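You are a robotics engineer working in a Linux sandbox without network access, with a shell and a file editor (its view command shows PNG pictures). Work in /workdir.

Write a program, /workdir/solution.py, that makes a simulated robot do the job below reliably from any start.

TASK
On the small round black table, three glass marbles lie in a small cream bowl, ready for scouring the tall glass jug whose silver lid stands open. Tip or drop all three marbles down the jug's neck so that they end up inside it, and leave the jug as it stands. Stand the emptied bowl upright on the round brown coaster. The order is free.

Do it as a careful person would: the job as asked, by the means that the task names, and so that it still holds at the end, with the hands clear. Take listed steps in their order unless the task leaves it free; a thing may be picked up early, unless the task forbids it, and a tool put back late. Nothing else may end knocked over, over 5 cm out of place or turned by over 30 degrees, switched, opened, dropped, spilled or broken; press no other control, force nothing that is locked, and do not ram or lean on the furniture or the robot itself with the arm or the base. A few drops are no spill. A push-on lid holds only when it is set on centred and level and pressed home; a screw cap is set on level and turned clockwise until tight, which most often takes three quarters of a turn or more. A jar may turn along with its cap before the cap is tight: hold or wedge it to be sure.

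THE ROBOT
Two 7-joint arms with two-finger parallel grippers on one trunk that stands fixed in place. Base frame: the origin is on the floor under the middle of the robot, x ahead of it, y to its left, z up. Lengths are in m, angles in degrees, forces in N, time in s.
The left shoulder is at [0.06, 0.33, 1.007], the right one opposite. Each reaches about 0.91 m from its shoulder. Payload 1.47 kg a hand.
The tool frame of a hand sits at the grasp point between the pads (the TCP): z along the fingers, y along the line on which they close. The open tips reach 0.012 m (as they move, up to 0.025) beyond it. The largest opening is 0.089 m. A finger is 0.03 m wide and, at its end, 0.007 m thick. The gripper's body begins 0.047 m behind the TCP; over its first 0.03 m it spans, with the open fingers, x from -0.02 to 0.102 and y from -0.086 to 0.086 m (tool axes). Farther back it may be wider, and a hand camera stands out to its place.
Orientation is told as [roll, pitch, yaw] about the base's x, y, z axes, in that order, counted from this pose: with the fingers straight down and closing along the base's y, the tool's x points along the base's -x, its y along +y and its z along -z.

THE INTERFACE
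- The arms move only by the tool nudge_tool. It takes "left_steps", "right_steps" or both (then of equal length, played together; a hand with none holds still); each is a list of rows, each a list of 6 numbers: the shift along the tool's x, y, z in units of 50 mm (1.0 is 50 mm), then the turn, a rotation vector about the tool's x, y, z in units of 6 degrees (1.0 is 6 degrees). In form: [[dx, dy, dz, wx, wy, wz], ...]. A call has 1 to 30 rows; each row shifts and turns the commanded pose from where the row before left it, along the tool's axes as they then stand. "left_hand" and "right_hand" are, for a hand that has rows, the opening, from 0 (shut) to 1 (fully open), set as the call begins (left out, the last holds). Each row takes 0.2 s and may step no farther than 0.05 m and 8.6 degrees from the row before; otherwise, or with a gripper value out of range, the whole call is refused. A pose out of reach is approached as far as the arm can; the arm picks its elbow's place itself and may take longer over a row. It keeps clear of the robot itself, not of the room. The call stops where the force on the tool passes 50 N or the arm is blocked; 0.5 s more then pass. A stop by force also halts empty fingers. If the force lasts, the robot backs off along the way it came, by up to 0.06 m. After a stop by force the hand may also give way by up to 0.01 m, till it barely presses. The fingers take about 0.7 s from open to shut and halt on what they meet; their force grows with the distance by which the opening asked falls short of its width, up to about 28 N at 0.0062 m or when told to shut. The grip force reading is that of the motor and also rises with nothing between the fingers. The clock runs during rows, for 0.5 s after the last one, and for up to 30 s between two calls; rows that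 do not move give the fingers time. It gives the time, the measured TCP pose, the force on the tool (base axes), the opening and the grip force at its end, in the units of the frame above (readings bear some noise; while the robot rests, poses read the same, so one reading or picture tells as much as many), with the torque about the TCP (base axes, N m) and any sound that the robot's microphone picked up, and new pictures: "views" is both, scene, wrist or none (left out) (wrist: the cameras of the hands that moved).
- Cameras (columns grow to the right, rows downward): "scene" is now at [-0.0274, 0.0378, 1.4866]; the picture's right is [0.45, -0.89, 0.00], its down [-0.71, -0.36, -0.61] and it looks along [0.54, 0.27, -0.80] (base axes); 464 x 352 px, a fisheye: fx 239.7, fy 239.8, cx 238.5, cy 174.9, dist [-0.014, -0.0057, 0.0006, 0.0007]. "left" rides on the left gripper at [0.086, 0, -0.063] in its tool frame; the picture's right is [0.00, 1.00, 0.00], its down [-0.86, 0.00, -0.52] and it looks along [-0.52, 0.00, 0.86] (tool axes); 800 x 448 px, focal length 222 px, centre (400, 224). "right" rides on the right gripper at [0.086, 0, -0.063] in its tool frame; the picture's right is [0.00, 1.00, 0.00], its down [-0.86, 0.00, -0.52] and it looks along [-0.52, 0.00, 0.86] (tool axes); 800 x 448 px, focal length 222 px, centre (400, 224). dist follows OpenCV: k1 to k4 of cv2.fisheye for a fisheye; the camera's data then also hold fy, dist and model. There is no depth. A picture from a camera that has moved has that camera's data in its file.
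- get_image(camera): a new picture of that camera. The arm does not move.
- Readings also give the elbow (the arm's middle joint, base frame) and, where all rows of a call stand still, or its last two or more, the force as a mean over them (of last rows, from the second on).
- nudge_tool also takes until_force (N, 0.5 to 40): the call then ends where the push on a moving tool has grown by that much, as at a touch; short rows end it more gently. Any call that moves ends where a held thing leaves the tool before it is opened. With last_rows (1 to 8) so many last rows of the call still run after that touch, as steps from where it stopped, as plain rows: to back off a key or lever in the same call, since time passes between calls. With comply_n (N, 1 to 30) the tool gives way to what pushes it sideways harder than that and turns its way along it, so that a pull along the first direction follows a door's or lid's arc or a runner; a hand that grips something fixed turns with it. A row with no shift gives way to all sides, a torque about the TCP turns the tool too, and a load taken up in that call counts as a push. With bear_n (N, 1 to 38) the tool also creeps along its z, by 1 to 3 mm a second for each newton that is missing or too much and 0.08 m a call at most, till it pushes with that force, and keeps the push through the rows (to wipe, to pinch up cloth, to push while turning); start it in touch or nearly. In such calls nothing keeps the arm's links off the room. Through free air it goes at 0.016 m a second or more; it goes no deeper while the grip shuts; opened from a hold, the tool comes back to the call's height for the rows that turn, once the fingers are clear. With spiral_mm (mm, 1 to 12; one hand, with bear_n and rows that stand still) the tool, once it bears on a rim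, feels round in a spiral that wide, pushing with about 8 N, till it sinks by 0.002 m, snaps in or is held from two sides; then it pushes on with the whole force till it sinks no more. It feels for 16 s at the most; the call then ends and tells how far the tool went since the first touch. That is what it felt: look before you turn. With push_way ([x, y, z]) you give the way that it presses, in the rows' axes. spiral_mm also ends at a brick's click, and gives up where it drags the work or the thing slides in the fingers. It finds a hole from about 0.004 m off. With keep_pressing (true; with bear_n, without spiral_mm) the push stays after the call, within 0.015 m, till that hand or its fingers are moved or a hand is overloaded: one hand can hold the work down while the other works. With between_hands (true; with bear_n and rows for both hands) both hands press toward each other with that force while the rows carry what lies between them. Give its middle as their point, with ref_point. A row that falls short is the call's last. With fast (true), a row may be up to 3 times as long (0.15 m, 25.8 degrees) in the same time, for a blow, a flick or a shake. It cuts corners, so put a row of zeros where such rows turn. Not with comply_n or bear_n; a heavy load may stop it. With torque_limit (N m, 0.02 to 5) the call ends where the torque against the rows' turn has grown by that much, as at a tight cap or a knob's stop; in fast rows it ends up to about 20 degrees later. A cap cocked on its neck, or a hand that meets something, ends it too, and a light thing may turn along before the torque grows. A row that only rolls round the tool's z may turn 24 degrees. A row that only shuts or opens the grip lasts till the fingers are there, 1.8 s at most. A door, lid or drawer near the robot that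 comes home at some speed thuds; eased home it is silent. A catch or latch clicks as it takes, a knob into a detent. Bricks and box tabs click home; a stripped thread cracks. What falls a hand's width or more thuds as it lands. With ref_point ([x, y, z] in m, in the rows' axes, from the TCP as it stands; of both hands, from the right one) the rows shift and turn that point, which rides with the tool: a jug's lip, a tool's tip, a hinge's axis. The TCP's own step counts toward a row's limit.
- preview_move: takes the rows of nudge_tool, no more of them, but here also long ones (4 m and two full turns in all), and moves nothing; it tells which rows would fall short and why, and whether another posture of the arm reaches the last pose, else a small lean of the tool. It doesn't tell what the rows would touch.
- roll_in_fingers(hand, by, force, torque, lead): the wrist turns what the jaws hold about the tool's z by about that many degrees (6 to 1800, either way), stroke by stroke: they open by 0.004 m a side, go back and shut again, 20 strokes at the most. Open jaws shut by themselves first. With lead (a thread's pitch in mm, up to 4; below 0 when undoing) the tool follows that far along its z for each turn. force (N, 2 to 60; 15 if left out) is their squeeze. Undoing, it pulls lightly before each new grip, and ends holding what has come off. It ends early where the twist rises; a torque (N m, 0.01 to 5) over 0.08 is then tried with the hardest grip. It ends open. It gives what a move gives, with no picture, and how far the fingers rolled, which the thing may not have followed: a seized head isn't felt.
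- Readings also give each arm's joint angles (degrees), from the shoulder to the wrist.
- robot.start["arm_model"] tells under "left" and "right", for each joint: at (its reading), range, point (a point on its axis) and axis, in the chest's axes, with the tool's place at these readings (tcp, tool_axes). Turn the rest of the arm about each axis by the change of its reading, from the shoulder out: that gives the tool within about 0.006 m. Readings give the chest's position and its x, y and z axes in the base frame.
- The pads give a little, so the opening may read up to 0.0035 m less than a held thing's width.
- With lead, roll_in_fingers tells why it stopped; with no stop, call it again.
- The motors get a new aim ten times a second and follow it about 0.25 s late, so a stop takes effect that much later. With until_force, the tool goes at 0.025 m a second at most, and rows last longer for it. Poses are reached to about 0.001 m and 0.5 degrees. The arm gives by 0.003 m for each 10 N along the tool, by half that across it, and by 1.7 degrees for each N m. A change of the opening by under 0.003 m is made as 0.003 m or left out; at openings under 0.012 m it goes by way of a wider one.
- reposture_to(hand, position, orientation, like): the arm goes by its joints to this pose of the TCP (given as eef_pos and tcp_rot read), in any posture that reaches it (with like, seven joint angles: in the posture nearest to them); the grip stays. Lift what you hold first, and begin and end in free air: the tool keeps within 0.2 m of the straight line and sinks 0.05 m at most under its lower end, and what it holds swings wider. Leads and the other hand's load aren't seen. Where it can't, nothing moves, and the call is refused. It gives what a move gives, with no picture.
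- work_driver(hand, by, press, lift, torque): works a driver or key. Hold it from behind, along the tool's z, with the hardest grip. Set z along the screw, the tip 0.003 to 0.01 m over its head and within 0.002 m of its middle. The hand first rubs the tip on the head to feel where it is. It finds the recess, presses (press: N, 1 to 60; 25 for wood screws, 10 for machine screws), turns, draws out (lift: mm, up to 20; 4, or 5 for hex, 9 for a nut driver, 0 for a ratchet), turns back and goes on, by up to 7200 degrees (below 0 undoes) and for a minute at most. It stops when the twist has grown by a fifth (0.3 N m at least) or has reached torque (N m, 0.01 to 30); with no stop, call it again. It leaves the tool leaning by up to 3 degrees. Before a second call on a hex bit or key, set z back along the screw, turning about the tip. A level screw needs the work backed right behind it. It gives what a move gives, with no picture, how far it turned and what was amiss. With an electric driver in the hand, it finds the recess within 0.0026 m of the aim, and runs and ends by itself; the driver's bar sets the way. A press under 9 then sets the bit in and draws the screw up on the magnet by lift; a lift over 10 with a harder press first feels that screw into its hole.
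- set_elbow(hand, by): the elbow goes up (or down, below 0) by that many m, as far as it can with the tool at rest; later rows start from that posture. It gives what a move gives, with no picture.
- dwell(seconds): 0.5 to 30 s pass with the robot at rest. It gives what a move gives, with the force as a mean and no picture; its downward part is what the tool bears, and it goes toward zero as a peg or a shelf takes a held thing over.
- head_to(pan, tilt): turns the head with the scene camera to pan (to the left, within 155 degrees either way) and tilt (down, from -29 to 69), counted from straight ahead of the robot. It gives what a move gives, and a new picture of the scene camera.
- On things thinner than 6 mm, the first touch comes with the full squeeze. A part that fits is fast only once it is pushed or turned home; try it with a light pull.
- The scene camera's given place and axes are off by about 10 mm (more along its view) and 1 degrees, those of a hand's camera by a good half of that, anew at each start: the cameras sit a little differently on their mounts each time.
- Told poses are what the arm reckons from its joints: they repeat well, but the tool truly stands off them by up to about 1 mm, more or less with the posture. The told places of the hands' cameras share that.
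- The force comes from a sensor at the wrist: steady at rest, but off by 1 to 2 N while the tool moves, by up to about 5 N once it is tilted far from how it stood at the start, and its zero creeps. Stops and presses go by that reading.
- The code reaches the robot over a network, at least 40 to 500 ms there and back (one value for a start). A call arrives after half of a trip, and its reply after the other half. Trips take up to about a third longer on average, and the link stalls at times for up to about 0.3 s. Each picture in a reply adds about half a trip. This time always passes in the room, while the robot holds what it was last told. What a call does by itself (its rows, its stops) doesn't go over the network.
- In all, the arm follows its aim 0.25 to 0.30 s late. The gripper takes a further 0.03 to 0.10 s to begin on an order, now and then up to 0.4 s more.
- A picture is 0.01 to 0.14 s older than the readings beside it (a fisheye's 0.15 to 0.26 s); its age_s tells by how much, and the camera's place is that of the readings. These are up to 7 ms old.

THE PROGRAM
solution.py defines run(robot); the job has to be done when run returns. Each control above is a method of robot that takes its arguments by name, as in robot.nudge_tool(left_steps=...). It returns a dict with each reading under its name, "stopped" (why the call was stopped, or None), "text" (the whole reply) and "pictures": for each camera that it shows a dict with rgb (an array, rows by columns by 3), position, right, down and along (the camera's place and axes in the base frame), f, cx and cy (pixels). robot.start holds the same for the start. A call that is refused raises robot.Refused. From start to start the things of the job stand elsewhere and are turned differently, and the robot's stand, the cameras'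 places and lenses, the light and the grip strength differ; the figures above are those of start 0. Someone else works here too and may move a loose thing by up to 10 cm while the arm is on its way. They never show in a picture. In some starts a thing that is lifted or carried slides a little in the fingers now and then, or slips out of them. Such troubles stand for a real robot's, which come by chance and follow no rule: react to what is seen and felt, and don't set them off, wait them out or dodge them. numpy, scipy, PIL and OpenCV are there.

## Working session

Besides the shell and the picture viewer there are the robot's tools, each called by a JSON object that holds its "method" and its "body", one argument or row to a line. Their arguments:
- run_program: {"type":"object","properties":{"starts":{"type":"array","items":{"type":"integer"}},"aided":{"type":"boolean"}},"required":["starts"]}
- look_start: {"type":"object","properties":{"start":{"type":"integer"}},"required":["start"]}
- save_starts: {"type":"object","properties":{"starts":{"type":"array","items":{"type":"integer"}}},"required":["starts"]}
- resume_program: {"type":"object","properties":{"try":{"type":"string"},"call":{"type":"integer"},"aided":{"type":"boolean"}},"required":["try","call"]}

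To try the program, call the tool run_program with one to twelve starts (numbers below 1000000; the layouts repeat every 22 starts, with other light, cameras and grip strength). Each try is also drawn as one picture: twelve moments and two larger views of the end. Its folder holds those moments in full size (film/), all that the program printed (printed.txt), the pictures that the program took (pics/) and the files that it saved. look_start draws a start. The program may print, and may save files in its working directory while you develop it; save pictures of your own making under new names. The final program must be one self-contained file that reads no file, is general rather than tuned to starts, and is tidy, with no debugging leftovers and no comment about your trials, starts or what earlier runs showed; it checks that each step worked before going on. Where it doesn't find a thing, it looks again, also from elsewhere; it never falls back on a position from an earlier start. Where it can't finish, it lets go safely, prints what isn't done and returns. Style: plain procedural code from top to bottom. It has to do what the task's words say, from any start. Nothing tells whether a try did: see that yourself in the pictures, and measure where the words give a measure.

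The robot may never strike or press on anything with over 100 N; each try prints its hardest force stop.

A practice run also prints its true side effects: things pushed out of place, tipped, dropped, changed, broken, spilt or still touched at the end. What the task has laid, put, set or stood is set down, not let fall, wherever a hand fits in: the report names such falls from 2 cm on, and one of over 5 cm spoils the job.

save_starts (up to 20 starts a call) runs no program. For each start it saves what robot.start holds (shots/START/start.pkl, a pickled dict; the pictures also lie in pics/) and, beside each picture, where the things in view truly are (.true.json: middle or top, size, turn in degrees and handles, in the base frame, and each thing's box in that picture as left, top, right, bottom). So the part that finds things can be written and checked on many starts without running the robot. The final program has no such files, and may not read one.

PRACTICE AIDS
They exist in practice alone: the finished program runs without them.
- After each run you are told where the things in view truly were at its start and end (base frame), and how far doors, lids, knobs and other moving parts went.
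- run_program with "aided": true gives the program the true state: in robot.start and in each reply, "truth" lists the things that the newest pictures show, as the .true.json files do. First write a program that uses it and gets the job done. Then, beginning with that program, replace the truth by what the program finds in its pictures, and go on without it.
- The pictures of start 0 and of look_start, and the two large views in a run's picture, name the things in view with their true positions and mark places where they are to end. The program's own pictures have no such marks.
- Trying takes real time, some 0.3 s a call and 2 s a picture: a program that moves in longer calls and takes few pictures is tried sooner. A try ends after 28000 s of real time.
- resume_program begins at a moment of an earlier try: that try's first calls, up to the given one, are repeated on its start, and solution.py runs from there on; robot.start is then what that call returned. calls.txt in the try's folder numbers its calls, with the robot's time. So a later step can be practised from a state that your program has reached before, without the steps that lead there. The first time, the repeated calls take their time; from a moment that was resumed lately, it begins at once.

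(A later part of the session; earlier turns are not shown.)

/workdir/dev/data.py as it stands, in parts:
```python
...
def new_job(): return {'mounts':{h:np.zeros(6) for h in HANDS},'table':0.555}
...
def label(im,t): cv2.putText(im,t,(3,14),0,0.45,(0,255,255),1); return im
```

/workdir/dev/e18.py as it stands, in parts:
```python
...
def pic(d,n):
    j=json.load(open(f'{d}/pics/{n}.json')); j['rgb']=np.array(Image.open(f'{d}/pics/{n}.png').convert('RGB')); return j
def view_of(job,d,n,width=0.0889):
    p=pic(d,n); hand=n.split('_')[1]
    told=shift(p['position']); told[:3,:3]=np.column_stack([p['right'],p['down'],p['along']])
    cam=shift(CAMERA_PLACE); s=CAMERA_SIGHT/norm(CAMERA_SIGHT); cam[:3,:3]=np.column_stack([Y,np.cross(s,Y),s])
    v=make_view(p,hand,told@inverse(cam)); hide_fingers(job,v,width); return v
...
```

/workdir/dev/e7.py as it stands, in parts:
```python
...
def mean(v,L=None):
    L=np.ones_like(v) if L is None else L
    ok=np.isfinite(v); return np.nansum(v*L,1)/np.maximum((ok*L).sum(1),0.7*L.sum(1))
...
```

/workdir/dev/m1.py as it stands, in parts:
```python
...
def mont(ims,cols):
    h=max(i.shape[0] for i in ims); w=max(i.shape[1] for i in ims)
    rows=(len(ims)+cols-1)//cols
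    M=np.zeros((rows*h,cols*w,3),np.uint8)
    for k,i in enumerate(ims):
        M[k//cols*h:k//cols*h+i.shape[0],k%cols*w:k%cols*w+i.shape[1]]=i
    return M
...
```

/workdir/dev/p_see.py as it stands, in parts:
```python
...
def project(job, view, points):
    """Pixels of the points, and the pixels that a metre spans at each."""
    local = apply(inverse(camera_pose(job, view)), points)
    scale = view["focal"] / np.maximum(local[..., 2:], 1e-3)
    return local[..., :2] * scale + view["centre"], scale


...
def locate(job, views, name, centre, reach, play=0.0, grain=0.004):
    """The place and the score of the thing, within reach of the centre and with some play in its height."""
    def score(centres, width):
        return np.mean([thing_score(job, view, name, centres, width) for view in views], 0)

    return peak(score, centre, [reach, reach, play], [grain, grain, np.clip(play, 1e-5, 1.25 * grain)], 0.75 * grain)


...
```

```bash
cd /workdir; cat solution.py | sed -n 1,420p
```

```text
"""Tip three marbles from a bowl into a jug, then stand the bowl on a coaster.

A hand's camera surveys the table, and a model of the arm picks the grasp and the way
round the jug's lid. The hand pinches the bowl's wall, tips it over the mouth and sets it
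down, all by sight. A step that fails raises a Setback, after which the program looks anew
and does what is left. The dict "job" holds all that is known.

Poses are 4x4 matrices in the base frame. The bowl's frame has its origin in the
middle of the rim, z along its axis and x toward the spot that the fingers hold.
"""
import cv2
import numpy as np
from scipy.ndimage import maximum_filter
from scipy.optimize import least_squares
from scipy.spatial.transform import Rotation

X, Y, Z = np.eye(3)
DEG = np.pi / 180
HANDS = ("left", "right")

# Sizes of the things, in m.
BOWL_RADIUS, BOWL_FOOT, BOWL_HEIGHT, BOWL_FLARE = 0.050, 0.030, 0.0395, 25 * DEG
COASTER_RADIUS, COASTER_HEIGHT = 0.044, 0.005
JUG_RADIUS, JUG_HEIGHT, MOUTH_RADIUS, COLLAR_RADIUS, LID_HEIGHT = 0.066, 0.3015, 0.0289, 0.0333, 0.075
NECK_RADIUS, NECK_DEPTH, JUG_BOTTOM = 0.0225, 0.07, 0.008
MARBLES, MARBLE_RADIUS = 3, 0.010
TABLE_RADIUS, TABLE_EDGE = 0.200, 0.019
# Rings of the open lid (distance from the jug's axis, height over the mouth, radius, weight): two edges, a plain face.
LID_RINGS = ((0.040, 0.036, 0.0316, 1), (0.053, 0.032, 0.029, 0.5),
             (0.040, 0.036, 0.025, -0.4), (0.040, 0.036, 0.016, -0.4))
TOPS = {"bowl": BOWL_HEIGHT, "coaster": COASTER_HEIGHT, "mouth": JUG_HEIGHT}

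# Scores from which a thing counts as seen.
LEAST_SCORE = {"laid table": 0.48, "table": 0.25, "bowl": 0.45, "coaster": 0.4, "part of coaster": 0.25, "mouth": 0.3,
               "held bowl": 0.3, "marble in bowl": 0.4, "marble in jug": 0.77}

# The hand camera in the tool frame, and a finger's thickness at places along the tool's z.
CAMERA_PLACE, CAMERA_SIGHT = np.array([0.086, 0, -0.063]), np.array([-0.52, 0, 0.86])
FINGER_OUTLINE = ((0.008, 0.026), (0.013, -0.012), (0.024, -0.024), (0.05, -0.05))

# The height over the table at which a hand clears the jug, and what is added while the table is only roughly known.
SAFE_HEIGHT, ROUGH_MARGIN = 0.49, 0.03

# How the bowl is held and tipped.
GRIP_PITCH, GRIP_DEPTH, RIM_OPENING, SLIDE_OPENING = 30 * DEG, 0.027, 0.33, 0.16
LIP_SETBACK, LIP_GAP, AIMING_TILT, FULL_TILT = 0.014, 0.009, 48 * DEG, 85 * DEG

MOST_SETBACKS = 8


# ---------------------------------------------------------------- poses

def shift(vector):
    vector = np.asarray(vector, float)
    pose = np.zeros(vector.shape[:-1] + (4, 4)) + np.eye(4)
    pose[..., :3, 3] = vector
    return pose


def turn(axis, angle=1.0):
    vector = np.asarray(axis) * np.asarray(angle, float)[..., None]
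    pose = np.zeros(vector.shape[:-1] + (4, 4)) + np.eye(4)
    pose[..., :3, :3] = Rotation.from_rotvec(vector.reshape(-1, 3)).as_matrix().reshape(vector.shape + (3,))
    return pose


def rotation_vector(pose):
    return Rotation.from_matrix(pose[..., :3, :3].reshape(-1, 3, 3)).as_rotvec().reshape(pose.shape[:-2] + (3,))


def inverse(pose):
    return np.linalg.inv(pose)


def apply(pose, points):
    return points @ np.swapaxes(pose[..., :3, :3], -1, -2) + pose[..., None, :3, 3]


def heading(angle):
    return np.stack([np.cos(angle), np.sin(angle), np.zeros(np.shape(angle))], -1)


def circle(radius, count=48):
    return radius * heading(np.arange(count) * 2 * np.pi / count)


def azimuth(vector):
    return np.arctan2(vector[..., 1], vector[..., 0])


def wrap(angle):
    return (angle + np.pi) % (2 * np.pi) - np.pi


def norm(vector):
    return np.linalg.norm(vector, axis=-1)


def between(start, end, count):
    """Poses on the straight way from start (left out) to end, along a new first axis."""
    part = np.arange(1, count + 1).reshape((-1,) + (1,) * (max(start.ndim, end.ndim) - 2)) / count
    poses = start @ turn(rotation_vector(inverse(start) @ end), part)
    poses[..., :3, 3] = start[..., :3, 3] + (end - start)[..., :3, 3] * part[..., None]
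    return poses


FINGERS_DOWN = turn(Y, np.pi)


# ---------------------------------------------------------------- moving

def tool_pose(job, hand):
    pose = shift(job["reading"][hand + "_eef_pos"])
    pose[:3, :3] = Rotation.from_euler("xyz", job["reading"][hand + "_tcp_rot"], degrees=True).as_matrix()
    return pose @ FINGERS_DOWN


def joints(job, hand):
    return np.array(job["reading"][hand + "_joint angles"]) * DEG


def is_near(pose, other, distance, angle):
    step = inverse(pose) @ other
    return norm(step[:3, 3]) < distance and norm(rotation_vector(step)) < angle


def follow(job, hand, poses, opening=None, pace=0.035, swing=7 * DEG, **options):
    """Move the tool through the poses; tell whether it came to the last one."""
    way = [tool_pose(job, hand)]
    for pose in poses:
        step = inverse(way[-1]) @ pose
        count = np.ceil(max(norm(step[:3, 3]) / pace, norm(rotation_vector(step)) / swing, 1e-6))
        way.extend(between(way[-1], pose, int(count)))
    way = np.array(way)
    steps = inverse(way[:-1]) @ way[1:]
    rows = np.hstack([steps[:, :3, 3] / 0.05, rotation_vector(steps) / (6 * DEG)])
    if opening is not None:
        options[hand + "_hand"] = opening
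    for first in range(0, len(rows), 30):
        job["reading"] = job["robot"].nudge_tool(**{hand + "_steps": rows[first:first + 30].tolist()}, **options)
        aim = way[min(first + 30, len(rows))]
        if job["reading"]["stopped"] or not is_near(tool_pose(job, hand), aim, 0.008, 4 * DEG):
            return False
    return True


def set_fingers(job, hand, opening):
    follow(job, hand, [tool_pose(job, hand)] * 4, opening)


def reposture(job, hand, pose, like):
    """Go by the joints to the pose; tell whether the tool came there."""
    angles = Rotation.from_matrix((pose @ FINGERS_DOWN)[:3, :3]).as_euler("xyz", degrees=True)
    try:
        job["reading"] = job["robot"].reposture_to(hand=hand, position=pose[:3, 3].tolist(),
                                                   orientation=angles.tolist(), like=(like / DEG).tolist())
    except job["robot"].Refused:
        return False
    return is_near(tool_pose(job, hand), pose, 0.008, 4 * DEG)


# ---------------------------------------------------------------- arm model

# Balls (x, y, z, radius) that wrap the hand, with its fingers nearly shut, in the tool frame.
HAND_BALLS = np.array([
    [0, 0, 0.005, 0.025], [0, 0.025, -0.04, 0.03], [0, -0.025, -0.04, 0.03], [0, 0.02, -0.09, 0.042],
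    [0, -0.02, -0.09, 0.042], [0, 0, -0.13, 0.05], [0, 0, -0.18, 0.047], [0, 0, -0.24, 0.055],
    [0.08, 0.02, -0.07, 0.03], [0.08, -0.02, -0.07, 0.03], [0.05, 0, -0.08, 0.03]])


def arm_model(start, hand):
    model, chest = start["arm_model"][hand], np.array(start["chest position"])
    tool = shift(chest + model["tcp"])
    tool[:3, :3] = Rotation.from_matrix(np.transpose(model["tool_axes"])).as_matrix()
    axes = np.array(model["axis"])
    return {"at": np.array(model["at"]) * DEG, "limits": np.transpose(model["range"]) * DEG,
            "points": chest + model["point"], "axes": axes / norm(axes)[:, None], "tool": tool}


def forward(arm, angles):
    """Tool poses, joint points and joint axes for rows of joint angles."""
    turns = turn(arm["axes"], angles - arm["at"])
    turns[..., :3, 3] = arm["points"] - (turns[..., :3, :3] @ arm["points"][..., None])[..., 0]
    pose, points, axes = np.eye(4), [], []
    for joint in range(7):
        pose = pose @ turns[:, joint]
        points.append(pose[:, :3, :3] @ arm["points"][joint] + pose[:, :3, 3])
        axes.append(pose[:, :3, :3] @ arm["axes"][joint])
    return pose @ arm["tool"], np.stack(points, 1), np.stack(axes, 1)


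def step_toward(arm, angles, goal):
    """One least-motion step of the joints, which is how the arm follows its rows."""
    tool, points, axes = forward(arm, angles)
    jacobian = np.concatenate([np.cross(axes, tool[:, None, :3, 3] - points), axes], 2)
    miss = np.hstack([(goal - tool)[:, :3, 3], rotation_vector(goal[:, :3, :3] @ np.swapaxes(tool[:, :3, :3], 1, 2))])
    weights = np.linalg.solve(np.swapaxes(jacobian, 1, 2) @ jacobian + 2e-4 * np.eye(6), miss[..., None])
    return angles + np.clip((jacobian @ weights)[..., 0], -0.5, 0.5)


def natural_posture(arm, goal):
    """Joint angles with the elbow up for each of the tool poses."""
    angles = np.zeros((len(goal), 7)) + [0, 0.2, 0, 1.6, 0, 1.4, 0]
    angles[:, 0] = azimuth(goal[:, :3, 3] - 0.25 * goal[:, :3, 2] - arm["points"][0]) * arm["axes"][0, 2]
    tool, _, axes = forward(arm, angles)
    rest = inverse(tool) @ goal
    twist = np.arctan2(rest[:, 1, 0] - rest[:, 0, 1], rest[:, 0, 0] + rest[:, 1, 1])
    angles[:, 6] = twist * np.sum(axes[:, 6] * tool[:, :3, 2], 1)
    for pose in list(between(forward(arm, angles)[0], goal, 12)) + [goal] * 4:
        angles = step_toward(arm, angles, pose)
    return wrap(angles)


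def arm_balls(tool, points):
    """Centres and radii of balls that wrap the hand and the forearm."""
    part = np.linspace(0, 1, 6)[:, None]
    forearm = points[:, None, 3] * (1 - part) + points[:, None, 5] * part
    return np.concatenate([apply(tool, HAND_BALLS[:, :3]), forearm], 1), np.r_[HAND_BALLS[:, 3], [0.068] * 6]


def gap(centres, radii, balls):
    square = np.sum(centres ** 2, -1)[..., None] - 2 * centres @ balls[:, :3].T + np.sum(balls[:, :3] ** 2, 1)
    return np.min(np.sqrt(np.maximum(square, 0)) - radii[:, None] - balls[:, 3], (1, 2))


def jug_balls(job):
    """Balls that wrap the jug's body, its handle and (the last ten) its lid."""
    radii = [0.068, 0.066, 0.06, 0.053, 0.046, 0.041, 0.037, 0.036, 0.037, 0.036]
    balls = [[0, 0, -0.28 + 0.028 * level, radius] for level, radius in enumerate(radii)]
    balls += [[0.06 + 0.0056 * level, 0, -0.19 + 0.03 * level, 0.014] for level in range(6)]
    balls += [[0.07, 0, -0.015, 0.016]]
    balls += [[0.05 + 0.004 * np.sin(angle), 0.023 * np.cos(angle), 0.036 + 0.023 * np.sin(angle), 0.014]
              for angle in np.arange(8) * np.pi / 4] + [[0.055, 0, 0.034, 0.016], [0.08, 0, 0.03, 0.014]]
    balls = np.array(balls)
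    return np.column_stack([apply(shift(job["mouth"]) @ turn(Z, job["lid"]), balls[:, :3]), balls[:, 3]])


def robot_balls(job):
    """Balls that wrap the arms' stands and the front edge of the plate that bears them."""
    shoulders = [job["arms"][hand]["points"][0] for hand in HANDS]
    balls = [[*(shoulder - drop * Z), 0.09] for shoulder in shoulders for drop in (0, 0.1, 0.2)]
    return np.array(balls + [[0.1, y, shoulders[0][2] - 0.3, 0.06] for y in np.linspace(-0.48, 0.48, 13)])


def penalty(value, least, good):
    """0 from the good value on, 1 at the least value and forbidding beyond it."""
    short = np.maximum((good - value) / (good - least), 0)
    return short ** 2 + 100 * (short > 1)


def try_ways(job, hand, angles, ways, hold=None):
    """Play ways of the tool (steps, ways, 4, 4) on the model: the worst strain and the last angles of each."""
    arm, jug, robot = job["arms"][hand], jug_balls(job), robot_balls(job)
    angles, strain = angles.copy(), np.zeros(len(angles))
    for goals in ways:
        live = strain < 100
        if not live.any():
            break
        before, goal = angles[live], goals[live]
        after = step_toward(arm, step_toward(arm, before, goal), goal)
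        tool, points, _ = forward(arm, after)
        centres, radii = arm_balls(tool, points)
        lowest = np.min(centres[:, 1:, 2] - radii[1:], 1) - job["table"]
        cost = (penalty(-norm((tool - goal)[:, :3, 3]), -0.004, -0.001)
                + penalty(-np.max(abs(after - before), 1), -35 * DEG, -18 * DEG)
                + penalty(np.min(np.minimum(after - arm["limits"][0], arm["limits"][1] - after), 1), 6 * DEG, 30 * DEG)
                + penalty(after[:, 3], 31 * DEG, 55 * DEG) + penalty(-after[:, 3], -165 * DEG, -145 * DEG)
                + penalty(-abs(after[:, 5] - 60 * DEG), -100 * DEG, -70 * DEG)
                + penalty(points[:, 3, 2] - arm["points"][0, 2], -0.06, 0.05)
                + penalty(points[:, 5, 2] - job["table"], 0.15, 0.2) + penalty(lowest, 0.01, 0.015)
                + penalty(gap(centres, radii, jug), 0.008, 0.04) + penalty(gap(centres, radii, robot), 0.02, 0.06))
        if hold is not None:
            rim = apply(goal @ inverse(hold if hold.ndim == 2 else hold[live]), circle(BOWL_RADIUS, 24))
            cost += penalty(gap(rim, np.zeros(24), jug[-17:]), 0.006, 0.025)
        angles[live], strain[live] = after, np.maximum(strain[live], cost)
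    return strain, angles


# ---------------------------------------------------------------- planning

DOWN_THE_WALL = np.array([-np.sin(BOWL_FLARE), 0, -np.cos(BOWL_FLARE)])
BACK_OFF = shift(-0.06 * DOWN_THE_WALL)


def rim_hold(side):
    """The tool's pose in the bowl's frame: pads flat on the wall, the camera raised."""
    pose = np.eye(4)
    pose[:3, :3] = np.column_stack([side * Y, np.cross(DOWN_THE_WALL, side * Y), DOWN_THE_WALL])
    tip = shift([0.012 * np.sin(GRIP_PITCH), 0, GRIP_DEPTH - 0.015 * np.sin(GRIP_PITCH)])
    return shift((BOWL_RADIUS - 0.005) * X) @ pose @ tip @ turn(Y, GRIP_PITCH) @ shift(-0.025 * Z)


def upright(centre, angle):
    return shift(centre) @ turn(Z, angle)


def raised(job, pose):
    """The bowl's pose lifted to where it clears the lid; from under the handle, the way up leans away from it."""
    place = pose[..., :3, 3]
    away = (place - job["mouth"] - 0.085 * heading(job["lid"])) * [1, 1, 0]
    lean = np.maximum(0.095 / (norm(away) + 1e-6) - 1, 0) * (place[..., 2] < job["mouth"][2] - 0.05)
    height = job["mouth"][2] + LID_HEIGHT + BOWL_HEIGHT + 0.027
    return shift(1.6 * lean[..., None] * away + (height - place[..., 2:]) * Z) @ pose


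def carry_way(start, goal, swing, count=24):
    """Bowl poses from start to goal, turning about the vertical by swing on the way."""
    unswung = turn(Z, -swing) @ goal
    unswung[..., :3, 3] = goal[..., :3, 3]
    poses = between(start, unswung, count)
    poses[..., :3, :3] = (turn(Z, np.multiply.outer(np.arange(1, count + 1) / count, swing)) @ poses)[..., :3, :3]
    return poses


def tipped(job, toward, lip, tilt):
    """The bowl tipped toward an azimuth, over the rim's point at the angle lip, just above the mouth."""
    height = LIP_GAP + BOWL_HEIGHT / np.cos(BOWL_FLARE) * np.maximum(np.cos(tilt + BOWL_FLARE), 0)
    return (shift(job["mouth"] + np.multiply.outer(height, Z)) @ turn(Z, toward) @ shift(-LIP_SETBACK * X)
            @ turn(Y, tilt) @ shift(-BOWL_RADIUS * X) @ turn(Z, -lip))


def branch(plans, **choices):
    """Each of the plans with each combination of the choices."""
    grid = np.meshgrid(np.arange(len(plans["cost"])), *choices.values(), indexing="ij")
    return {**select(plans, grid[0].ravel()), **{name: values.ravel() for name, values in zip(choices, grid[1:])}}


def select(plans, index):
    return {name: values[index] for name, values in plans.items()}


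def best(plans, count):
    order = np.argsort(plans["cost"])[:count]
    return select(plans, order[plans["cost"][order] < 100])


def swing_to(plans, angle):
    """The bowl's turn to the azimuth, by the short or the long way round."""
    swing = wrap(angle - azimuth(plans["bowl"][:, :3, 0]))
    return swing - 2 * np.pi * np.sign(swing) * plans["long_way"]


def plan_grasps(job, hand):
    """The best ways to take the bowl by its wall and to lift it."""
    plans = branch({"cost": np.zeros(1)}, side=[1, -1], grasp=np.arange(36) * 10 * DEG)
    plans["hold"] = np.array([rim_hold(side) for side in plans["side"]])
    standing = upright(job["bowl"], plans["grasp"])
    plans["bowl"] = raised(job, standing)
    plans["posture"] = natural_posture(job["arms"][hand], plans["bowl"] @ BACK_OFF @ plans["hold"])
    way = np.concatenate([between(plans["bowl"] @ BACK_OFF, standing @ BACK_OFF, 10),
                          between(standing @ BACK_OFF, standing, 2)])
    down, angles = try_ways(job, hand, plans["posture"], way @ plans["hold"])
    way = between(standing, plans["bowl"], 14)
    up, plans["angles"] = try_ways(job, hand, angles, way @ plans["hold"], plans["hold"])
    plans["cost"] = np.maximum(down, up)
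    return best(plans, 40)


def plan_pours(job, hand, plans):
    """The best ways on from the plans to tip the bowl over the mouth, from the side that the lid leaves free."""
    plans = branch(plans, toward=job["lid"] + np.linspace(-60, 60, 7) * DEG, lip=np.array([-25, 0, 25]) * DEG,
                   tilt=np.array([0, 36]) * DEG, long_way=[0, 1])
    plans["lip"] = plans["lip"] + azimuth(plans["hold"][:, :3, 2])
    plans["swing"] = swing_to(plans, plans["toward"] - plans["lip"])
    plans = select(plans, abs(plans["swing"]) < 250 * DEG)
    tipping = tipped(job, plans["toward"], plans["lip"], np.linspace(plans["tilt"], FULL_TILT + 5 * DEG, 13))
    above = raised(job, tipping[0])
    way = np.concatenate([carry_way(plans["bowl"], above, plans["swing"]),
                          between(above, tipping[0], 2), tipping[1:], tipping[-2::-1], between(tipping[0], above, 2)])
    strain, plans["angles"] = try_ways(job, hand, plans["angles"], way @ plans["hold"], plans["hold"])
    plans["cost"] += strain + 0.05 * abs(plans["swing"]) + 0.1 * (plans["toward"] - job["lid"]) ** 2 + plans["tilt"]
    plans["bowl"] = above
    return best(plans, 25)


def plan_settings(job, hand, plans, centre):
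    """The best ways on from the plans to stand the bowl with its rim around the centre, and to leave it."""
    plans = branch(plans, setting=np.arange(24) * 15 * DEG, long_way=[0, 1])
    plans["last swing"] = swing_to(plans, plans["setting"])
    plans = select(plans, abs(plans["last swing"]) < 250 * DEG)
    standing = upright(centre, plans["setting"])
    above = raised(job, standing)
    way = np.concatenate([carry_way(plans["bowl"], above, plans["last swing"]), between(above, standing, 14)])
    down, angles = try_ways(job, hand, plans["angles"], way @ plans["hold"], plans["hold"])
    way = np.concatenate([between(standing, standing @ BACK_OFF, 2),
                          between(standing, shift(0.4 * Z) @ standing, 10) @ BACK_OFF])
    up = try_ways(job, hand, angles, way @ plans["hold"])[0]
    plans["cost"] += np.maximum(down, up) + 0.05 * abs(plans["last swing"])
    return best(plans, 10)


def plan_rest(job, hand, plans):
    """The best way on from the plans, or None. A pour will do alone, as the bowl can be taken anew after it."""
    if not job["emptied"]:
        plans = plan_pours(job, hand, plans)
    whole = plan_settings(job, hand, plans, job["coaster"] + BOWL_HEIGHT * Z)
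    if len(whole["cost"]):
        return select(whole, 0)
    if len(plans["cost"]) and not job["emptied"]:
        return {**select(plans, 0), "cost": plans["cost"][0] + 20}
    return None


# ---------------------------------------------------------------- seeing

def make_view(picture, hand, tool):
    told = shift(picture["position"])
    told[:3, :3] = np.column_stack([picture["right"], picture["down"], picture["along"]])
    image = cv2.GaussianBlur(picture["rgb"].astype(np.float32), (0, 0), 0.6)
    image /= cv2.GaussianBlur(image.mean(-1), (0, 0), 20)[..., None] + 40
    return {"hand": hand, "tool": tool, "told": told, "focal": picture["f"], "image": image,
            "centre": np.array([picture["cx"], picture["cy"]]) - 0.5}


def camera_pose(job, view):
    """The told pose of the camera, corrected by what is known of how it sits on its mount."""
    mount = job["mounts"][view["hand"]]
    return view["told"] @ shift(mount[:3]) @ turn(mount[3:])
```

```bash
cd /workdir; cat solution.py | sed -n 420,760p
```

```text
def project(job, view, points):
    """Pixels of the points, and the pixels that a metre spans at each."""
    local = apply(inverse(camera_pose(job, view)), points)
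    scale = view["focal"] / np.maximum(local[..., 2:], 1e-3)
    return local[..., :2] * scale + view["centre"], scale


def sample(view, pixels):
    """Colours at rows of pixels; not a number where the picture doesn't show them."""
    grid = np.clip(pixels, -10, 10000).astype(np.float32)
    return cv2.remap(view["image"], grid, None, cv2.INTER_LINEAR, borderValue=(np.nan,) * 3)


def hide(job, view, points):
    """Blank the part of the picture that the hull of the points covers."""
    hull = cv2.convexHull(np.clip(project(job, view, points)[0], -9999, 9999).astype(np.int32))
    cv2.fillConvexPoly(view["image"], hull, (np.nan,) * 3)


def hide_fingers(job, view, width):
    for side in (1, -1):
        for part in zip(FINGER_OUTLINE, FINGER_OUTLINE[1:]):
            corners = [[x, side * (width / 2 + y), z - 1.6 * width ** 2]
                       for thickness, z in part for x in (-0.016, 0.016) for y in (-0.001, thickness)]
            hide(job, view, apply(view["tool"], np.array(corners)))


def hide_bowl(job, view, bowl):
    hide(job, view, apply(bowl, np.r_[circle(BOWL_RADIUS + 0.002), circle(BOWL_FOOT) - BOWL_HEIGHT * Z]))


def outline_score(job, view, outlines, gauge, width):
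    """How plainly the view shows each outline: the gauge, on average, of the step in colour across it."""
    pixels, scale = project(job, view, outlines)
    along = np.gradient(pixels, axis=1)
    outward = along[..., ::-1] * [-1, 1] * np.maximum(width * scale, 1) / (norm(along)[..., None] + 1e-9)
    values = gauge(sample(view, pixels - outward) - sample(view, pixels + outward))
    return np.nansum(values, 1) / np.maximum(np.isfinite(values).sum(1), 0.7 * values.shape[1])


def paler(step):
    return np.tanh(2 * step.mean(-1))


def darker(step):
    return paler(-step)


def browner(step):
    return np.tanh(4 * (step[..., 0] - step[..., 1]))


def any_edge(step):
    return np.tanh(1.2 * norm(step))


def peak(score, centre, reach, step, width):
    """Where the score is highest near the centre, and how high: the best of a grid, sharpened by ever closer draws."""
    axes = [np.arange(-int(far / fine), int(far / fine) + 1) * fine for far, fine in zip(reach, step)]
    grid = centre + np.stack(np.meshgrid(*axes), -1).reshape(-1, len(axes))
    values = np.concatenate([score(part, width) for part in np.array_split(grid, len(grid) // 2000 + 1)])
    random, tops = np.random.default_rng(0), []
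    while len(tops) < 3 and len(grid):
        top, spread = grid[np.argmax(values)], np.diag(step) ** 2
        others = np.max(abs(grid - top) / step, 1) > 2.5
        grid, values = grid[others], values[others]
        for stage in range(12):
            draws = random.multivariate_normal(top, spread, 3 ** len(top) + 100)
            good = draws[np.argsort(-score(draws, width * 0.8 ** stage))[:len(draws) // 8]]
            top, spread = good.mean(0), (good - top).T @ (good - top) / len(good)
        tops.append(top)
    values = score(np.array(tops), width / 3)
    return tops[np.argmax(values)], values.max()


def thing_score(job, view, name, centres, width):
    """How plainly the view shows a thing that stands with the middle of its top at each of the centres."""
    centres = centres[:, None]
    if name == "table":
        return outline_score(job, view, centres + circle(TABLE_RADIUS) + TABLE_EDGE * Z, darker, max(width, 0.012))
    if name == "bowl":
        return outline_score(job, view, centres + circle(BOWL_RADIUS), paler, width)
    if name == "coaster":
        return outline_score(job, view, centres + circle(COASTER_RADIUS), browner, width)
    foot = centres + circle(JUG_RADIUS) + (0.015 - JUG_HEIGHT) * Z
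    return (outline_score(job, view, centres + circle(MOUTH_RADIUS), any_edge, width)
            + outline_score(job, view, centres + circle(COLLAR_RADIUS), any_edge, width)
            + outline_score(job, view, foot, paler, max(width, 0.006))) / 3


def locate(job, views, name, centre, reach, play=0.0, grain=0.004):
    """The place and the score of the thing, within reach of the centre and with some play in its height."""
    def score(centres, width):
        return np.mean([thing_score(job, view, name, centres, width) for view in views], 0)

    return peak(score, centre, [reach, reach, play], [grain, grain, np.clip(play, 1e-5, 1.25 * grain)], 0.75 * grain)


def locate_laid_table(job, views):
    """The middle and the score of a dark disc with the bowl and the coaster on it, which tell it from its shelf."""
    grid = np.moveaxis(np.mgrid[0.2:0.9:0.012, -0.5:0.5:0.012, 0.33:0.82:0.02], 0, -1)
    total = 0
    for name, height, span in (("table", 0, 1), ("bowl", BOWL_HEIGHT, 27), ("coaster", COASTER_HEIGHT, 27)):
        scores = [[thing_score(job, view, name, part.reshape(-1, 3) + height * Z, 0.009) for part in grid]
                  for view in views]
        total = total + maximum_filter(np.mean(scores, 0).reshape(grid.shape[:3]), (span, span, 1)) / 3
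    return grid.reshape(-1, 3)[np.argmax(total)], total.max()


def sighting(job, view, name, place):
    """The told pose of the camera, the thing and its place in the camera's own frame."""
    return view["told"], name, apply(inverse(camera_pose(job, view)), place[None])[0]


def calibrate(job, hand, sightings):
    """Fit the camera's seat, the table's height and the things' places to the sightings; name those that agree."""
    told, names, seen = (np.array(column) for column in zip(*sightings))
    index = [list(TOPS).index(name) for name in names]
    near = (names == "bowl") & (seen[:, 2] < 0.25)

    def places(guess):
        return np.column_stack([guess[7:].reshape(-1, 2), guess[6] + list(TOPS.values())])

    def misses(guess):
        local = apply(inverse(told @ shift(guess[:3]) @ turn(guess[3:6])), places(guess)[index, None])[:, 0]
        across = (local[:, :2] * seen[:, 2:] / local[:, 2:] - seen[:, :2]) / 0.001
        return np.column_stack([across, near * (local[:, 2] - seen[:, 2]) / 0.0012])

    def residuals(guess, softness):
        miss = misses(guess)
        miss /= (1 + norm(miss)[:, None] ** 2) ** softness
        return np.r_[miss.ravel(), guess[:3] / 0.008, guess[3:6] / 0.01, (guess[6:] - known[6:]) / 0.05]

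    guess = known = np.concatenate([job["mounts"][hand], [job["table"]]] + [job[name][:2] for name in TOPS])
    for softness in (0.25, 0.42):
        guess = least_squares(residuals, guess, x_scale=0.01, args=(softness,)).x
    job["mounts"][hand], job["table"] = guess[:6], guess[6]
    job.update(zip(TOPS, places(guess)))
    return list(names[norm(misses(guess)) < 4])


def locate_lid(job, views):
    """The azimuth at which the open lid stands from the jug's axis, and by how far it beats the other azimuths."""
    angles = np.arange(240) * 1.5 * DEG
    jugs, scores = shift(job["mouth"]) @ turn(Z, angles), 0
    for out, up, radius, weight in LID_RINGS:
        rings = apply(jugs @ shift([out, 0, up]) @ turn(Y, 100 * DEG), circle(radius))
        scores = scores + weight * sum(outline_score(job, view, rings, any_edge, 0.001) for view in views)
    angle = angles[np.argmax(scores)]
    return angle, (scores.max() - scores[abs(wrap(angles - angle)) > 20 * DEG].max()) / (scores.std() + 1e-9)


def slid(hold, slides):
    """The hold after slides of the bowl in the fingers: shifts along the tool's axes, turns about its y and x."""
    return hold @ inverse(shift(slides[..., :3]) @ turn(Y, slides[..., 3]) @ turn(X, slides[..., 4]))


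def locate_slide(job, view, hold, last):
    """How the bowl has slid from the hold, and the score. Its wall stays flat between the pads."""
    def score(slides, width):
        bowls = view["tool"] @ inverse(slid(hold, slides))
        edge = outline_score(job, view, apply(bowls, circle(BOWL_RADIUS, 72)[8:-7]), any_edge, width)
        wall = outline_score(job, view, apply(bowls, circle(0.84 * BOWL_RADIUS, 72)[16:-15]), any_edge, width)
        return edge - 0.4 * wall - norm(slides * [0, 100, 0, 0, 6]) ** 2 - norm((slides - last) * [3, 0, 3, 0.17, 0])

    return peak(score, last, [0.02, 0, 0.02, 22 * DEG, 0], [0.002, 0.001, 0.002, 3 * DEG, 1 * DEG], 0.002)


def marble_score(job, view, bowl):
    """How plainly the view shows a marble in the bowl."""
    across = np.arange(-0.022, 0.023, 0.001)
    spots = np.array([[x, y, -0.025] for x in across for y in across if np.hypot(x, y) < 0.022])
    centres = apply(bowl, spots)
    sight = centres.mean(0) - camera_pose(job, view)[:3, 3]
    outline = circle(MARBLE_RADIUS, 32) @ np.linalg.svd(sight[None])[2][::-1]
    return outline_score(job, view, centres[:, None] + outline, any_edge, 0.001).max()


def stitch_bottom(job, views, spots):
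    """The jug's bottom at a grid of spots, pieced together from what the views show of it through the neck."""
    total, count = 0, 0
    for view in views:
        rays = camera_pose(job, view)[:3, 3] - spots
        at_neck = spots + rays * (job["mouth"][2] - NECK_DEPTH - spots[..., 2:]) / rays[..., 2:]
        seen = norm((at_neck - job["mouth"])[..., :2]) < NECK_RADIUS
        colours = np.log(sample(view, project(job, view, spots)[0]) + 0.01)
        total = total + np.where(seen[..., None], colours - np.median(colours[seen], 0), 0)
        count = count + seen[..., None]
    return {"image": np.where(count > 0, total / np.maximum(count, 1), np.nan).astype(np.float32)}


def count_marbles(job, views):
    """How many round spots of another colour the views show on the jug's bottom."""
    pitch = 0.002
    cells = np.stack(np.meshgrid(np.arange(67), np.arange(67)), -1)
    spots = job["mouth"] + np.dstack([(cells - 33) * pitch, np.full((67, 67), JUG_BOTTOM + MARBLE_RADIUS - JUG_HEIGHT)])
    bottom = stitch_bottom(job, views, spots)
    cells, ring = cells.reshape(-1, 1, 2), circle(MARBLE_RADIUS / pitch, 24)[:, :2]
    step = sample(bottom, cells + 0.4 * ring) - sample(bottom, cells + 1.3 * ring)
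    edges = np.tanh((norm(step - 0.75 * step.mean(-1, keepdims=True)) / 0.05) ** 3)
    scores, count = np.nansum(edges, 1) / np.maximum(np.isfinite(edges).sum(1), 18), 0
    while scores.max() > LEAST_SCORE["marble in jug"]:
        scores[norm(cells - cells[np.argmax(scores)])[:, 0] * pitch < 1.7 * MARBLE_RADIUS] = 0
        count += 1
    return count


def viewpoints(job, hand, target, count):
    """Reachable, widely different poses (with postures) from which the hand's camera sees the target from above."""
    plans = branch({"cost": np.zeros(1)}, yaw=np.arange(18) * 20 * DEG, pitch=np.array([0, 20, 40]) * DEG,
                   roll=np.array([-28, 0, 28]) * DEG)
    poses = turn(Z, plans["yaw"]) @ turn(X, plans["roll"]) @ turn(Y, plans["pitch"]) @ FINGERS_DOWN
    sight = poses[:, :3, :3] @ CAMERA_SIGHT
    poses[:, :3, 3] = target + 0.25 * sight / sight[:, 2:] - poses[:, :3, :3] @ CAMERA_PLACE
    poses[:, 2, 3] = job["safe height"]
    postures = natural_posture(job["arms"][hand], poses)
    strain = try_ways(job, hand, postures, poses[None])[0]
    usable = np.flatnonzero(strain <= min(max(0.5, np.sort(strain)[12]), 99))
    chosen = [np.argmin(strain)]
    while len(chosen) < min(count, len(usable)):
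        apart = poses[usable, None, :3] - poses[chosen, :3]
        chosen.append(usable[np.argmax(np.min(norm(apart[..., 0]) + 3 * norm(apart[..., 2]), 1))])
    return sorted(zip(poses[chosen], postures[chosen]), key=lambda choice: choice[1][6])


# ---------------------------------------------------------------- looking

class Setback(Exception):
    """A step didn't work out."""


def grip_width(job, hand):
    return job["reading"][hand + "_gripper_width"]


def look(job, hand):
    """A new view with the fingers blanked. A held bowl is measured in it, and then blanked too."""
    reply = job["robot"].get_image(camera=hand)
    view = make_view(reply["pictures"][hand], hand, tool_pose(job, hand))
    hide_fingers(job, view, grip_width(job, hand))
    if job["hold"] is not None:
        slide, score = locate_slide(job, view, job["first hold"], job["slide"])
        view["shows bowl"] = score > LEAST_SCORE["held bowl"]
        if view["shows bowl"]:
            job["slide"], job["hold"] = slide, slid(job["first hold"], slide)
        bowl = view["tool"] @ inverse(job["hold"])
        view["shows marble"] = marble_score(job, view, bowl) > LEAST_SCORE["marble in bowl"]
        hide_bowl(job, view, bowl)
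    return view


def spot(job, views, name):
    """Search as far around the thing's known place as someone may have moved it: its place and the score."""
    return locate(job, views, name, job[name], 0.11)


def check_place(job, view, name, may_be_hidden=False):
    """Refine the thing's place if the view shows it plainly; raise a setback if it isn't there."""
    place, score = spot(job, [view], name)
    is_there = score > LEAST_SCORE[name] and norm(place - job[name]) < 0.012
    is_plain = score > LEAST_SCORE[name] + 0.15
    if not is_there and (is_plain or not may_be_hidden):
        raise Setback(f"the {name} isn't seen where it was")
    if is_plain:
        job[name] = place


def find_table(job):
    """Find the table roughly with both hands' cameras, and choose the nearer hand."""
    for step in ([0, 0, 0], [0.1, 0, 0.02], [0, 0.12, 0], [0, -0.24, 0], [-0.1, 0.12, 0]):
        for hand in HANDS[::1 if step[1] >= 0 else -1]:
            follow(job, hand, [shift(step) @ tool_pose(job, hand)], 1)
        middle, score = locate_laid_table(job, [look(job, hand) for hand in HANDS])
        if score > LEAST_SCORE["laid table"]:
            job.update({"middle": middle, "table": middle[2], "safe height": middle[2] + SAFE_HEIGHT + ROUGH_MARGIN})
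            job.update({name: middle + height * Z for name, height in TOPS.items()})
            job["hand"] = min(HANDS, key=lambda hand: norm(job["arms"][hand]["points"][0] - middle))
            return
    raise Setback("the round table wasn't found")


def see_things(job, hand, views):
    """Find the things in the views ever more closely, and fit the camera's seat along with them."""
    for names, reach, play in ((("bowl", "coaster"), 0.18, 0), (("mouth",), 0.18, 0),
                               (TOPS, 0.02, 0.025), (TOPS, 0.004, 0.004)):
        job["sightings"] = [old for old in job["sightings"] if old[1] not in names]
        for name in names:
            centre = np.r_[(job["middle"] if reach > 0.1 else job[name])[:2], job["table"] + TOPS[name]]
            found = [(view, *locate(job, [view], name, centre, reach, play)) for view in views]
            found = [(view, place) for view, place, score in found if score > LEAST_SCORE[name]]
            if len(found) >= 3:
                job[name] = np.median([place for _, place in found], 0)
                job["sightings"] += [sighting(job, view, name, place) for view, place in found]
        if not job["sightings"]:
            raise Setback("nothing was found on the table")
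        agreed = calibrate(job, hand, job["sightings"])
    for name in TOPS:
        if agreed.count(name) < 3 and not (name == "coaster" and job["emptied"]):
            raise Setback(f"the {name} wasn't seen clearly")


def look_around(job, hand):
    """Put the other hand out of the way and view the table from several sides."""
    other = HANDS[hand == "left"]
    shoulder = job["arms"][other]["points"][0]
    aside = shift(shoulder + [0.27, 0.22 * np.sign(shoulder[1]), 0.14]) @ FINGERS_DOWN
    if not reposture(job, other, aside, natural_posture(job["arms"][other], aside[None])[0]):
        raise Setback(f"the {other} hand didn't get out of the way")
    set_fingers(job, hand, 1)
    views = [look(job, hand) for pose, posture in viewpoints(job, hand, job["middle"] + 0.11 * Z, 5 + job["setbacks"])
             if reposture(job, hand, pose, posture)]
    if len(views) < 3:
        raise Setback(f"the {hand} hand didn't get over the table")
    return views


def survey(job, hand):
    """Measure where everything stands."""
    views = look_around(job, hand)
    middle, score = locate(job, views, "table", job["middle"], 0.1, 0.05, 0.02)
    if score < LEAST_SCORE["table"]:
        job["middle"] = None
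        raise Setback("the table wasn't seen from above")
    job.update({"middle": middle, "table": middle[2], "sightings": []})
    see_things(job, hand, views)
    job["safe height"] = job["table"] + SAFE_HEIGHT
    job["lid"], margin = locate_lid(job, views)
    if margin < 1:
        raise Setback("the jug's lid wasn't seen clearly")


def choose_plan(job):
    """Survey the table and plan the job, with the other hand if that has it much easier."""
    survey(job, job["hand"])
    plans = {hand: plan_rest(job, hand, plan_grasps(job, hand)) for hand in HANDS}
    costs = {hand: plan["cost"] + 0.5 * (hand != job["hand"]) for hand, plan in plans.items() if plan}
    if costs and min(costs, key=costs.get) != job["hand"]:
        job["hand"] = min(costs, key=costs.get)
        survey(job, job["hand"])
        plans[job["hand"]] = plan_rest(job, job["hand"], plan_grasps(job, job["hand"]))
```

```bash
cd /workdir; cat solution.py | sed -n 760,1100p
```

```text
        plans[job["hand"]] = plan_rest(job, job["hand"], plan_grasps(job, job["hand"]))
    if plans[job["hand"]] is None:
        raise Setback("no way for the arm was found")
    return plans[job["hand"]]


# ---------------------------------------------------------------- handling the bowl

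def pinches_wall(job, hand):
    return 0.003 < grip_width(job, hand) < 0.013


def check_grip(job, hand):
    if not pinches_wall(job, hand):
        job["hold"] = None
        raise Setback("the bowl isn't in the fingers")


def held_bowl(job, hand):
    return tool_pose(job, hand) @ inverse(job["hold"])


def held_plan(job, hand):
    """The present state as the root for plans."""
    return {"cost": np.zeros(1), "bowl": held_bowl(job, hand)[None], "hold": job["hold"][None],
            "angles": joints(job, hand)[None]}


def carry(job, hand, bowls):
    """Move the held bowl through the poses."""
    arrived = follow(job, hand, np.array(bowls) @ job["hold"])
    check_grip(job, hand)
    if not arrived:
        raise Setback("the arm was held up with the bowl")


def carry_over(job, hand, goal, swing):
    """Carry the bowl over the top of the jug to above the goal."""
    carry(job, hand, carry_way(held_bowl(job, hand), raised(job, goal), swing, 12))


def rise(job, hand):
    """Go up to where the hand clears the jug."""
    if job["hold"] is not None:
        follow(job, hand, [raised(job, held_bowl(job, hand)) @ job["hold"]])
    else:
        pose = tool_pose(job, hand)
        follow(job, hand, [shift(max(job["safe height"] - pose[2, 3], 0) * Z) @ pose])


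def let_go(job, hand, hold):
    """Open the fingers a little and draw them off the wall of the standing bowl."""
    job["hold"] = None
    set_fingers(job, hand, RIM_OPENING)
    follow(job, hand, [tool_pose(job, hand) @ inverse(hold) @ BACK_OFF @ hold])


def look_from_above(job, hand, centre):
    """Views from around the centre, with the camera so placed that the held bowl doesn't hide it."""
    views = []
    for place in apply(upright([*centre[:2], job["safe height"]], job["setbacks"]), circle(0.05, 3)):
        plans = branch(held_plan(job, hand), swing=np.linspace(-90, 90, 13) * DEG)
        goals = upright(place, azimuth(plans["bowl"][:, :3, 0]) + plans["swing"])
        goals = raised(job, goals @ shift(-apply(job["hold"], CAMERA_PLACE[None])[0]))
        strain = try_ways(job, hand, plans["angles"], carry_way(plans["bowl"], goals, plans["swing"]) @ job["hold"])[0]
        easiest = np.argmin(strain + 0.2 * abs(plans["swing"]))
        if strain[easiest] < 100:
            carry_over(job, hand, goals[easiest], plans["swing"][easiest])
            views.append(look(job, hand))
    return views or [look(job, hand)]


def find_again(job, hand):
    """Find the jug and the coaster anew, with the bowl in the hand."""
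    for name in ("mouth", "coaster"):
        views = look_from_above(job, hand, job[name])
        place, score = spot(job, views, name)
        if score < LEAST_SCORE[name]:
            raise Setback(f"the {name} wasn't found again")
        job[name] = place
        if name == "mouth":
            lid, margin = locate_lid(job, views)
            job["lid"] = lid if margin > 1 else job["lid"]


def take_bowl(job, hand, plan):
    """Pinch the bowl's wall, with one finger inside, and lift it over the top of the jug."""
    hold, standing = plan["hold"], upright(job["bowl"], plan["grasp"])
    if not reposture(job, hand, raised(job, standing) @ BACK_OFF @ hold, plan["posture"]):
        raise Setback("the hand didn't get over the bowl")
    view = look(job, hand)
    check_place(job, view, "bowl", True)
    check_place(job, view, "mouth", True)
    if not follow(job, hand, [standing @ BACK_OFF @ hold], RIM_OPENING):
        raise Setback("the hand didn't get down to the bowl")
    view = look(job, hand)
    place, score = locate(job, [view], "bowl", job["bowl"], 0.02, 0.01)
    if score < LEAST_SCORE["bowl"] or norm((place - job["bowl"])[:2]) > 0.01:
        raise Setback("the bowl isn't seen where it was")
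    calibrate(job, hand, job["sightings"] + [sighting(job, view, "bowl", place)])
    standing = upright(job["bowl"], plan["grasp"])
    if not follow(job, hand, standing @ [BACK_OFF, shift(-0.010 * DOWN_THE_WALL)] @ hold, until_force=5):
        let_go(job, hand, hold)
        raise Setback("a finger met something on its way into the bowl")
    set_fingers(job, hand, SLIDE_OPENING)
    follow(job, hand, [standing @ hold], pace=0.002, until_force=3)
    set_fingers(job, hand, 0)
    if not pinches_wall(job, hand):
        let_go(job, hand, hold)
        raise Setback("the fingers didn't close on the bowl's wall")
    job.update({"hold": hold, "first hold": hold, "slide": np.zeros(5)})
    carry(job, hand, [shift(0.03 * Z) @ held_bowl(job, hand)])
    if not look(job, hand)["shows bowl"]:
        lower_bowl(job, hand, standing)
        raise Setback("the bowl doesn't hang in the fingers as it should")
    carry(job, hand, [raised(job, standing)])


def aim_at_mouth(job, hand):
    """Bring the half tipped bowl to just above the mouth, by sight; give the plan that it follows."""
    plan = plan_rest(job, hand, held_plan(job, hand))
    if plan is None:
        put_aside(job, hand)
        raise Setback("the bowl can't be tipped as it is held")
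    carry_over(job, hand, tipped(job, plan["toward"], plan["lip"], plan["tilt"]), plan["swing"])
    check_place(job, look(job, hand), "mouth", job["searched"])
    tilts = np.linspace(plan["tilt"], AIMING_TILT, 9)
    for _ in range(4):
        carry(job, hand, shift(0.02 * Z) @ tipped(job, plan["toward"], plan["lip"], tilts))
        check_place(job, look(job, hand), "mouth", job["searched"])
        tilts = tilts[-1:]
        aim = shift(0.02 * Z) @ tipped(job, plan["toward"], plan["lip"], AIMING_TILT)
        if is_near(held_bowl(job, hand), aim, 0.004, 4 * DEG):
            break
    return plan


def pour(job, hand):
    """Tip the bowl slowly over the mouth, and see that it has become empty."""
    plan = aim_at_mouth(job, hand)
    tilts = np.linspace(AIMING_TILT, FULL_TILT + 5 * DEG * (job["tippings"] > 0), 30)
    job["tippings"] += 1
    carry(job, hand, tipped(job, plan["toward"], plan["lip"], np.r_[tilts, [tilts[-1]] * 6]))
    tilts = np.linspace(tilts[-1], plan["tilt"], 14)
    carry(job, hand, shift(0.025 * Z) @ tipped(job, plan["toward"], plan["lip"], tilts))
    view = look(job, hand)
    job["emptied"] = (view["shows bowl"] and not view["shows marble"]) or job["tippings"] > 1
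    rise(job, hand)
    if not job["emptied"]:
        raise Setback("the bowl wasn't seen to be empty")


def hover_over(job, hand, centre):
    """Carry the bowl to high over the centre, turned so that it can be set down there; tell whether there is a way."""
    plans = plan_settings(job, hand, held_plan(job, hand), centre)
    if len(plans["cost"]):
        carry_over(job, hand, upright(centre, plans["setting"][0]), plans["last swing"][0])
    return len(plans["cost"]) > 0


def lower_bowl(job, hand, standing):
    """Lower the bowl until it touches, and let go of it."""
    carry(job, hand, [shift(0.025 * Z) @ standing])
    follow(job, hand, [shift(-0.025 * Z) @ standing @ job["hold"]], pace=0.002, until_force=3)
    check_grip(job, hand)
    if not job["reading"]["stopped"] or held_bowl(job, hand)[2, 3] > standing[2, 3] + 0.018:
        raise Setback("the bowl didn't touch down where it should")
    let_go(job, hand, job["hold"])


def stand_on_coaster(job, hand):
    """Set the bowl down on the coaster, by sight."""
    if not hover_over(job, hand, job["coaster"] + BOWL_HEIGHT * Z):
        put_aside(job, hand)
        raise Setback("the bowl can't be set on the coaster as it is held")
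    angle = azimuth(held_bowl(job, hand)[:3, 0])
    view = look(job, hand)
    check_place(job, view, "mouth", True)
    check_place(job, view, "coaster", job["searched"])
    for stop, may_be_hidden in ((3, job["searched"]), (0, True)):
        standing = upright(job["coaster"] + BOWL_HEIGHT * Z, angle)
        carry(job, hand, [between(standing, raised(job, standing), 10)[stop]])
        check_place(job, look(job, hand), "coaster", may_be_hidden)
    lower_bowl(job, hand, upright(job["coaster"] + BOWL_HEIGHT * Z, angle))
    rise(job, hand)
    job["stands"] = is_on_coaster(job, hand)
    if not job["stands"]:
        raise Setback("the bowl isn't seen in the middle of the coaster")


def is_on_coaster(job, hand):
    """Look around, and tell whether the bowl stands at the coaster's place, with no part of the coaster elsewhere."""
    views = look_around(job, hand)
    bowl, score = locate(job, views, "bowl", job["coaster"] + BOWL_HEIGHT * Z, 0.11)
    if score < LEAST_SCORE["bowl"]:
        return False
    for view in views:
        hide_bowl(job, view, shift(bowl))
    coaster, score = spot(job, views, "coaster")
    if score > LEAST_SCORE["part of coaster"]:
        job["coaster"] = coaster
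    return norm((bowl - job["coaster"])[:2]) < 0.012


def look_down_neck(job, hand):
    """Views from around the jug's axis, which together show all of its bottom through the neck."""
    view = look(job, hand)
    poses = turn(Z, np.arange(18) * 20 * DEG) @ FINGERS_DOWN
    poses[:, :3, 3] = job["mouth"] - poses[:, :3, :3] @ (inverse(view["tool"]) @ camera_pose(job, view))[:3, 3]
    poses[:, 2, 3] = job["safe height"]
    ways = shift(apply(upright(-0.08 * Z, job["setbacks"]), circle(0.021, 5)))[:, None] @ poses
    postures = natural_posture(job["arms"][hand], poses)
    strain = try_ways(job, hand, postures, np.r_[[poses], ways])[0]
    easiest = np.argmin(strain)
    if strain[easiest] >= 100 or not reposture(job, hand, poses[easiest], postures[easiest]):
        raise Setback("the camera didn't get over the jug")
    views = [look(job, hand) for pose in ways[:, easiest] if follow(job, hand, [pose])]
    rise(job, hand)
    if not views:
        raise Setback("the camera didn't get down to the jug")
    return views


def check_marbles(job, hand):
    """Count the marbles in the jug."""
    views = look_down_neck(job, hand)
    job["mouth"] = locate(job, views, "mouth", job["mouth"], 0.008)[0]
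    job["counted"] = count_marbles(job, views)
    if job["counted"] < MARBLES:
        raise Setback(f"only {job['counted']} of the marbles are seen in the jug")


def put_aside(job, hand):
    """Stand the bowl on a free spot of the table."""
    spots = np.r_[[job["bowl"]], job["middle"] + circle(0.11, 8)]
    spots[:, 2] = job["table"] + BOWL_HEIGHT
    for centre in spots[norm((spots - job["mouth"])[:, :2]) > JUG_RADIUS + BOWL_RADIUS + 0.01]:
        try:
            if job["hold"] is not None and hover_over(job, hand, centre):
                lower_bowl(job, hand, upright(centre, azimuth(held_bowl(job, hand)[:3, 0])))
        except Setback as setback:
            print(f"Setback: {setback}.")
        rise(job, hand)


# ---------------------------------------------------------------- the job

def do_job(job):
    """Do the steps that are left."""
    if job["middle"] is None:
        find_table(job)
    if job["emptied"] and job["hold"] is None and not job["stands"]:
        job["stands"] = is_on_coaster(job, job["hand"])
    if not job["stands"]:
        job["searched"] = job["hold"] is not None
        if job["searched"]:
            find_again(job, job["hand"])
        else:
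            plan = choose_plan(job)
            take_bowl(job, job["hand"], plan)
        if not job["emptied"]:
            pour(job, job["hand"])
        stand_on_coaster(job, job["hand"])
    check_marbles(job, job["hand"])


def run(robot):
    job = {"robot": robot, "reading": robot.start, "arms": {hand: arm_model(robot.start, hand) for hand in HANDS},
           "mounts": {hand: np.zeros(6) for hand in HANDS}, "hand": None, "middle": None, "lid": 0.0, "hold": None,
           "setbacks": 0, "tippings": 0, "emptied": False, "stands": False, "counted": 0}
    while job["setbacks"] < MOST_SETBACKS:
        try:
            do_job(job)
            print("Done: the marbles are in the jug and the bowl stands on the coaster.")
            return
        except Setback as setback:
            print(f"Setback: {setback}.")
            job["setbacks"] += 1
            if job["hand"]:
                rise(job, job["hand"])
    if job["hold"] is not None:
        put_aside(job, job["hand"])
    if job["counted"] < MARBLES:
        print(f"Not done: {MARBLES - job['counted']} of the marbles haven't been seen in the jug.")
    if not job["stands"]:
        print("Not done: the bowl doesn't stand on the coaster.")
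```

```bash
cd /workdir/dev; cat > chk.py <<'E'
import sys,glob,os
from e18 import *
def strip(d):
    job=new_job()
    names=sorted(os.path.basename(p)[:-4] for p in glob.glob(d+'/pics/*.png'))[-5:]
    V=[view_of(job,d,n) for n in names]
    c=np.mean([v['told'][:3,3] for v in V],0); c[2]=0.8565
    m=locate(job,V,'mouth',c,0.02)[0]
    ims=[]
    for v,n in zip(V,names):
        raw=pic(d,n)['rgb'][:,:,::-1]
        u,sc=project(job,v,(m-0.06*Z)[None]); u=u[0]; size=230; k=size/2/(0.032*sc[0,0])
        M=np.array([[k,0,size/2-k*u[0]],[0,k,size/2-k*u[1]]])
        im=cv2.warpAffine(raw.copy(),M,(size,size),flags=cv2.INTER_CUBIC).astype(np.float32)
        core=im[70:160,70:160]; lo,hi=np.percentile(core,1),np.percentile(core,99)
        im=((im-lo)/(hi-lo+1)*170+30).clip(0,255).astype(np.uint8)
        ims.append(label(im,d.split('start')[1]+' '+n))
    return ims
ims=[]
for d in sys.argv[2:]: ims+=strip(glob.glob(f'/workdir/runs/{sys.argv[1]}_start{d}')[0])
cv2.imwrite('a.png',mont(ims,5))
E
python chk.py 021 224 225 228 229
```

```text
(no output)
```

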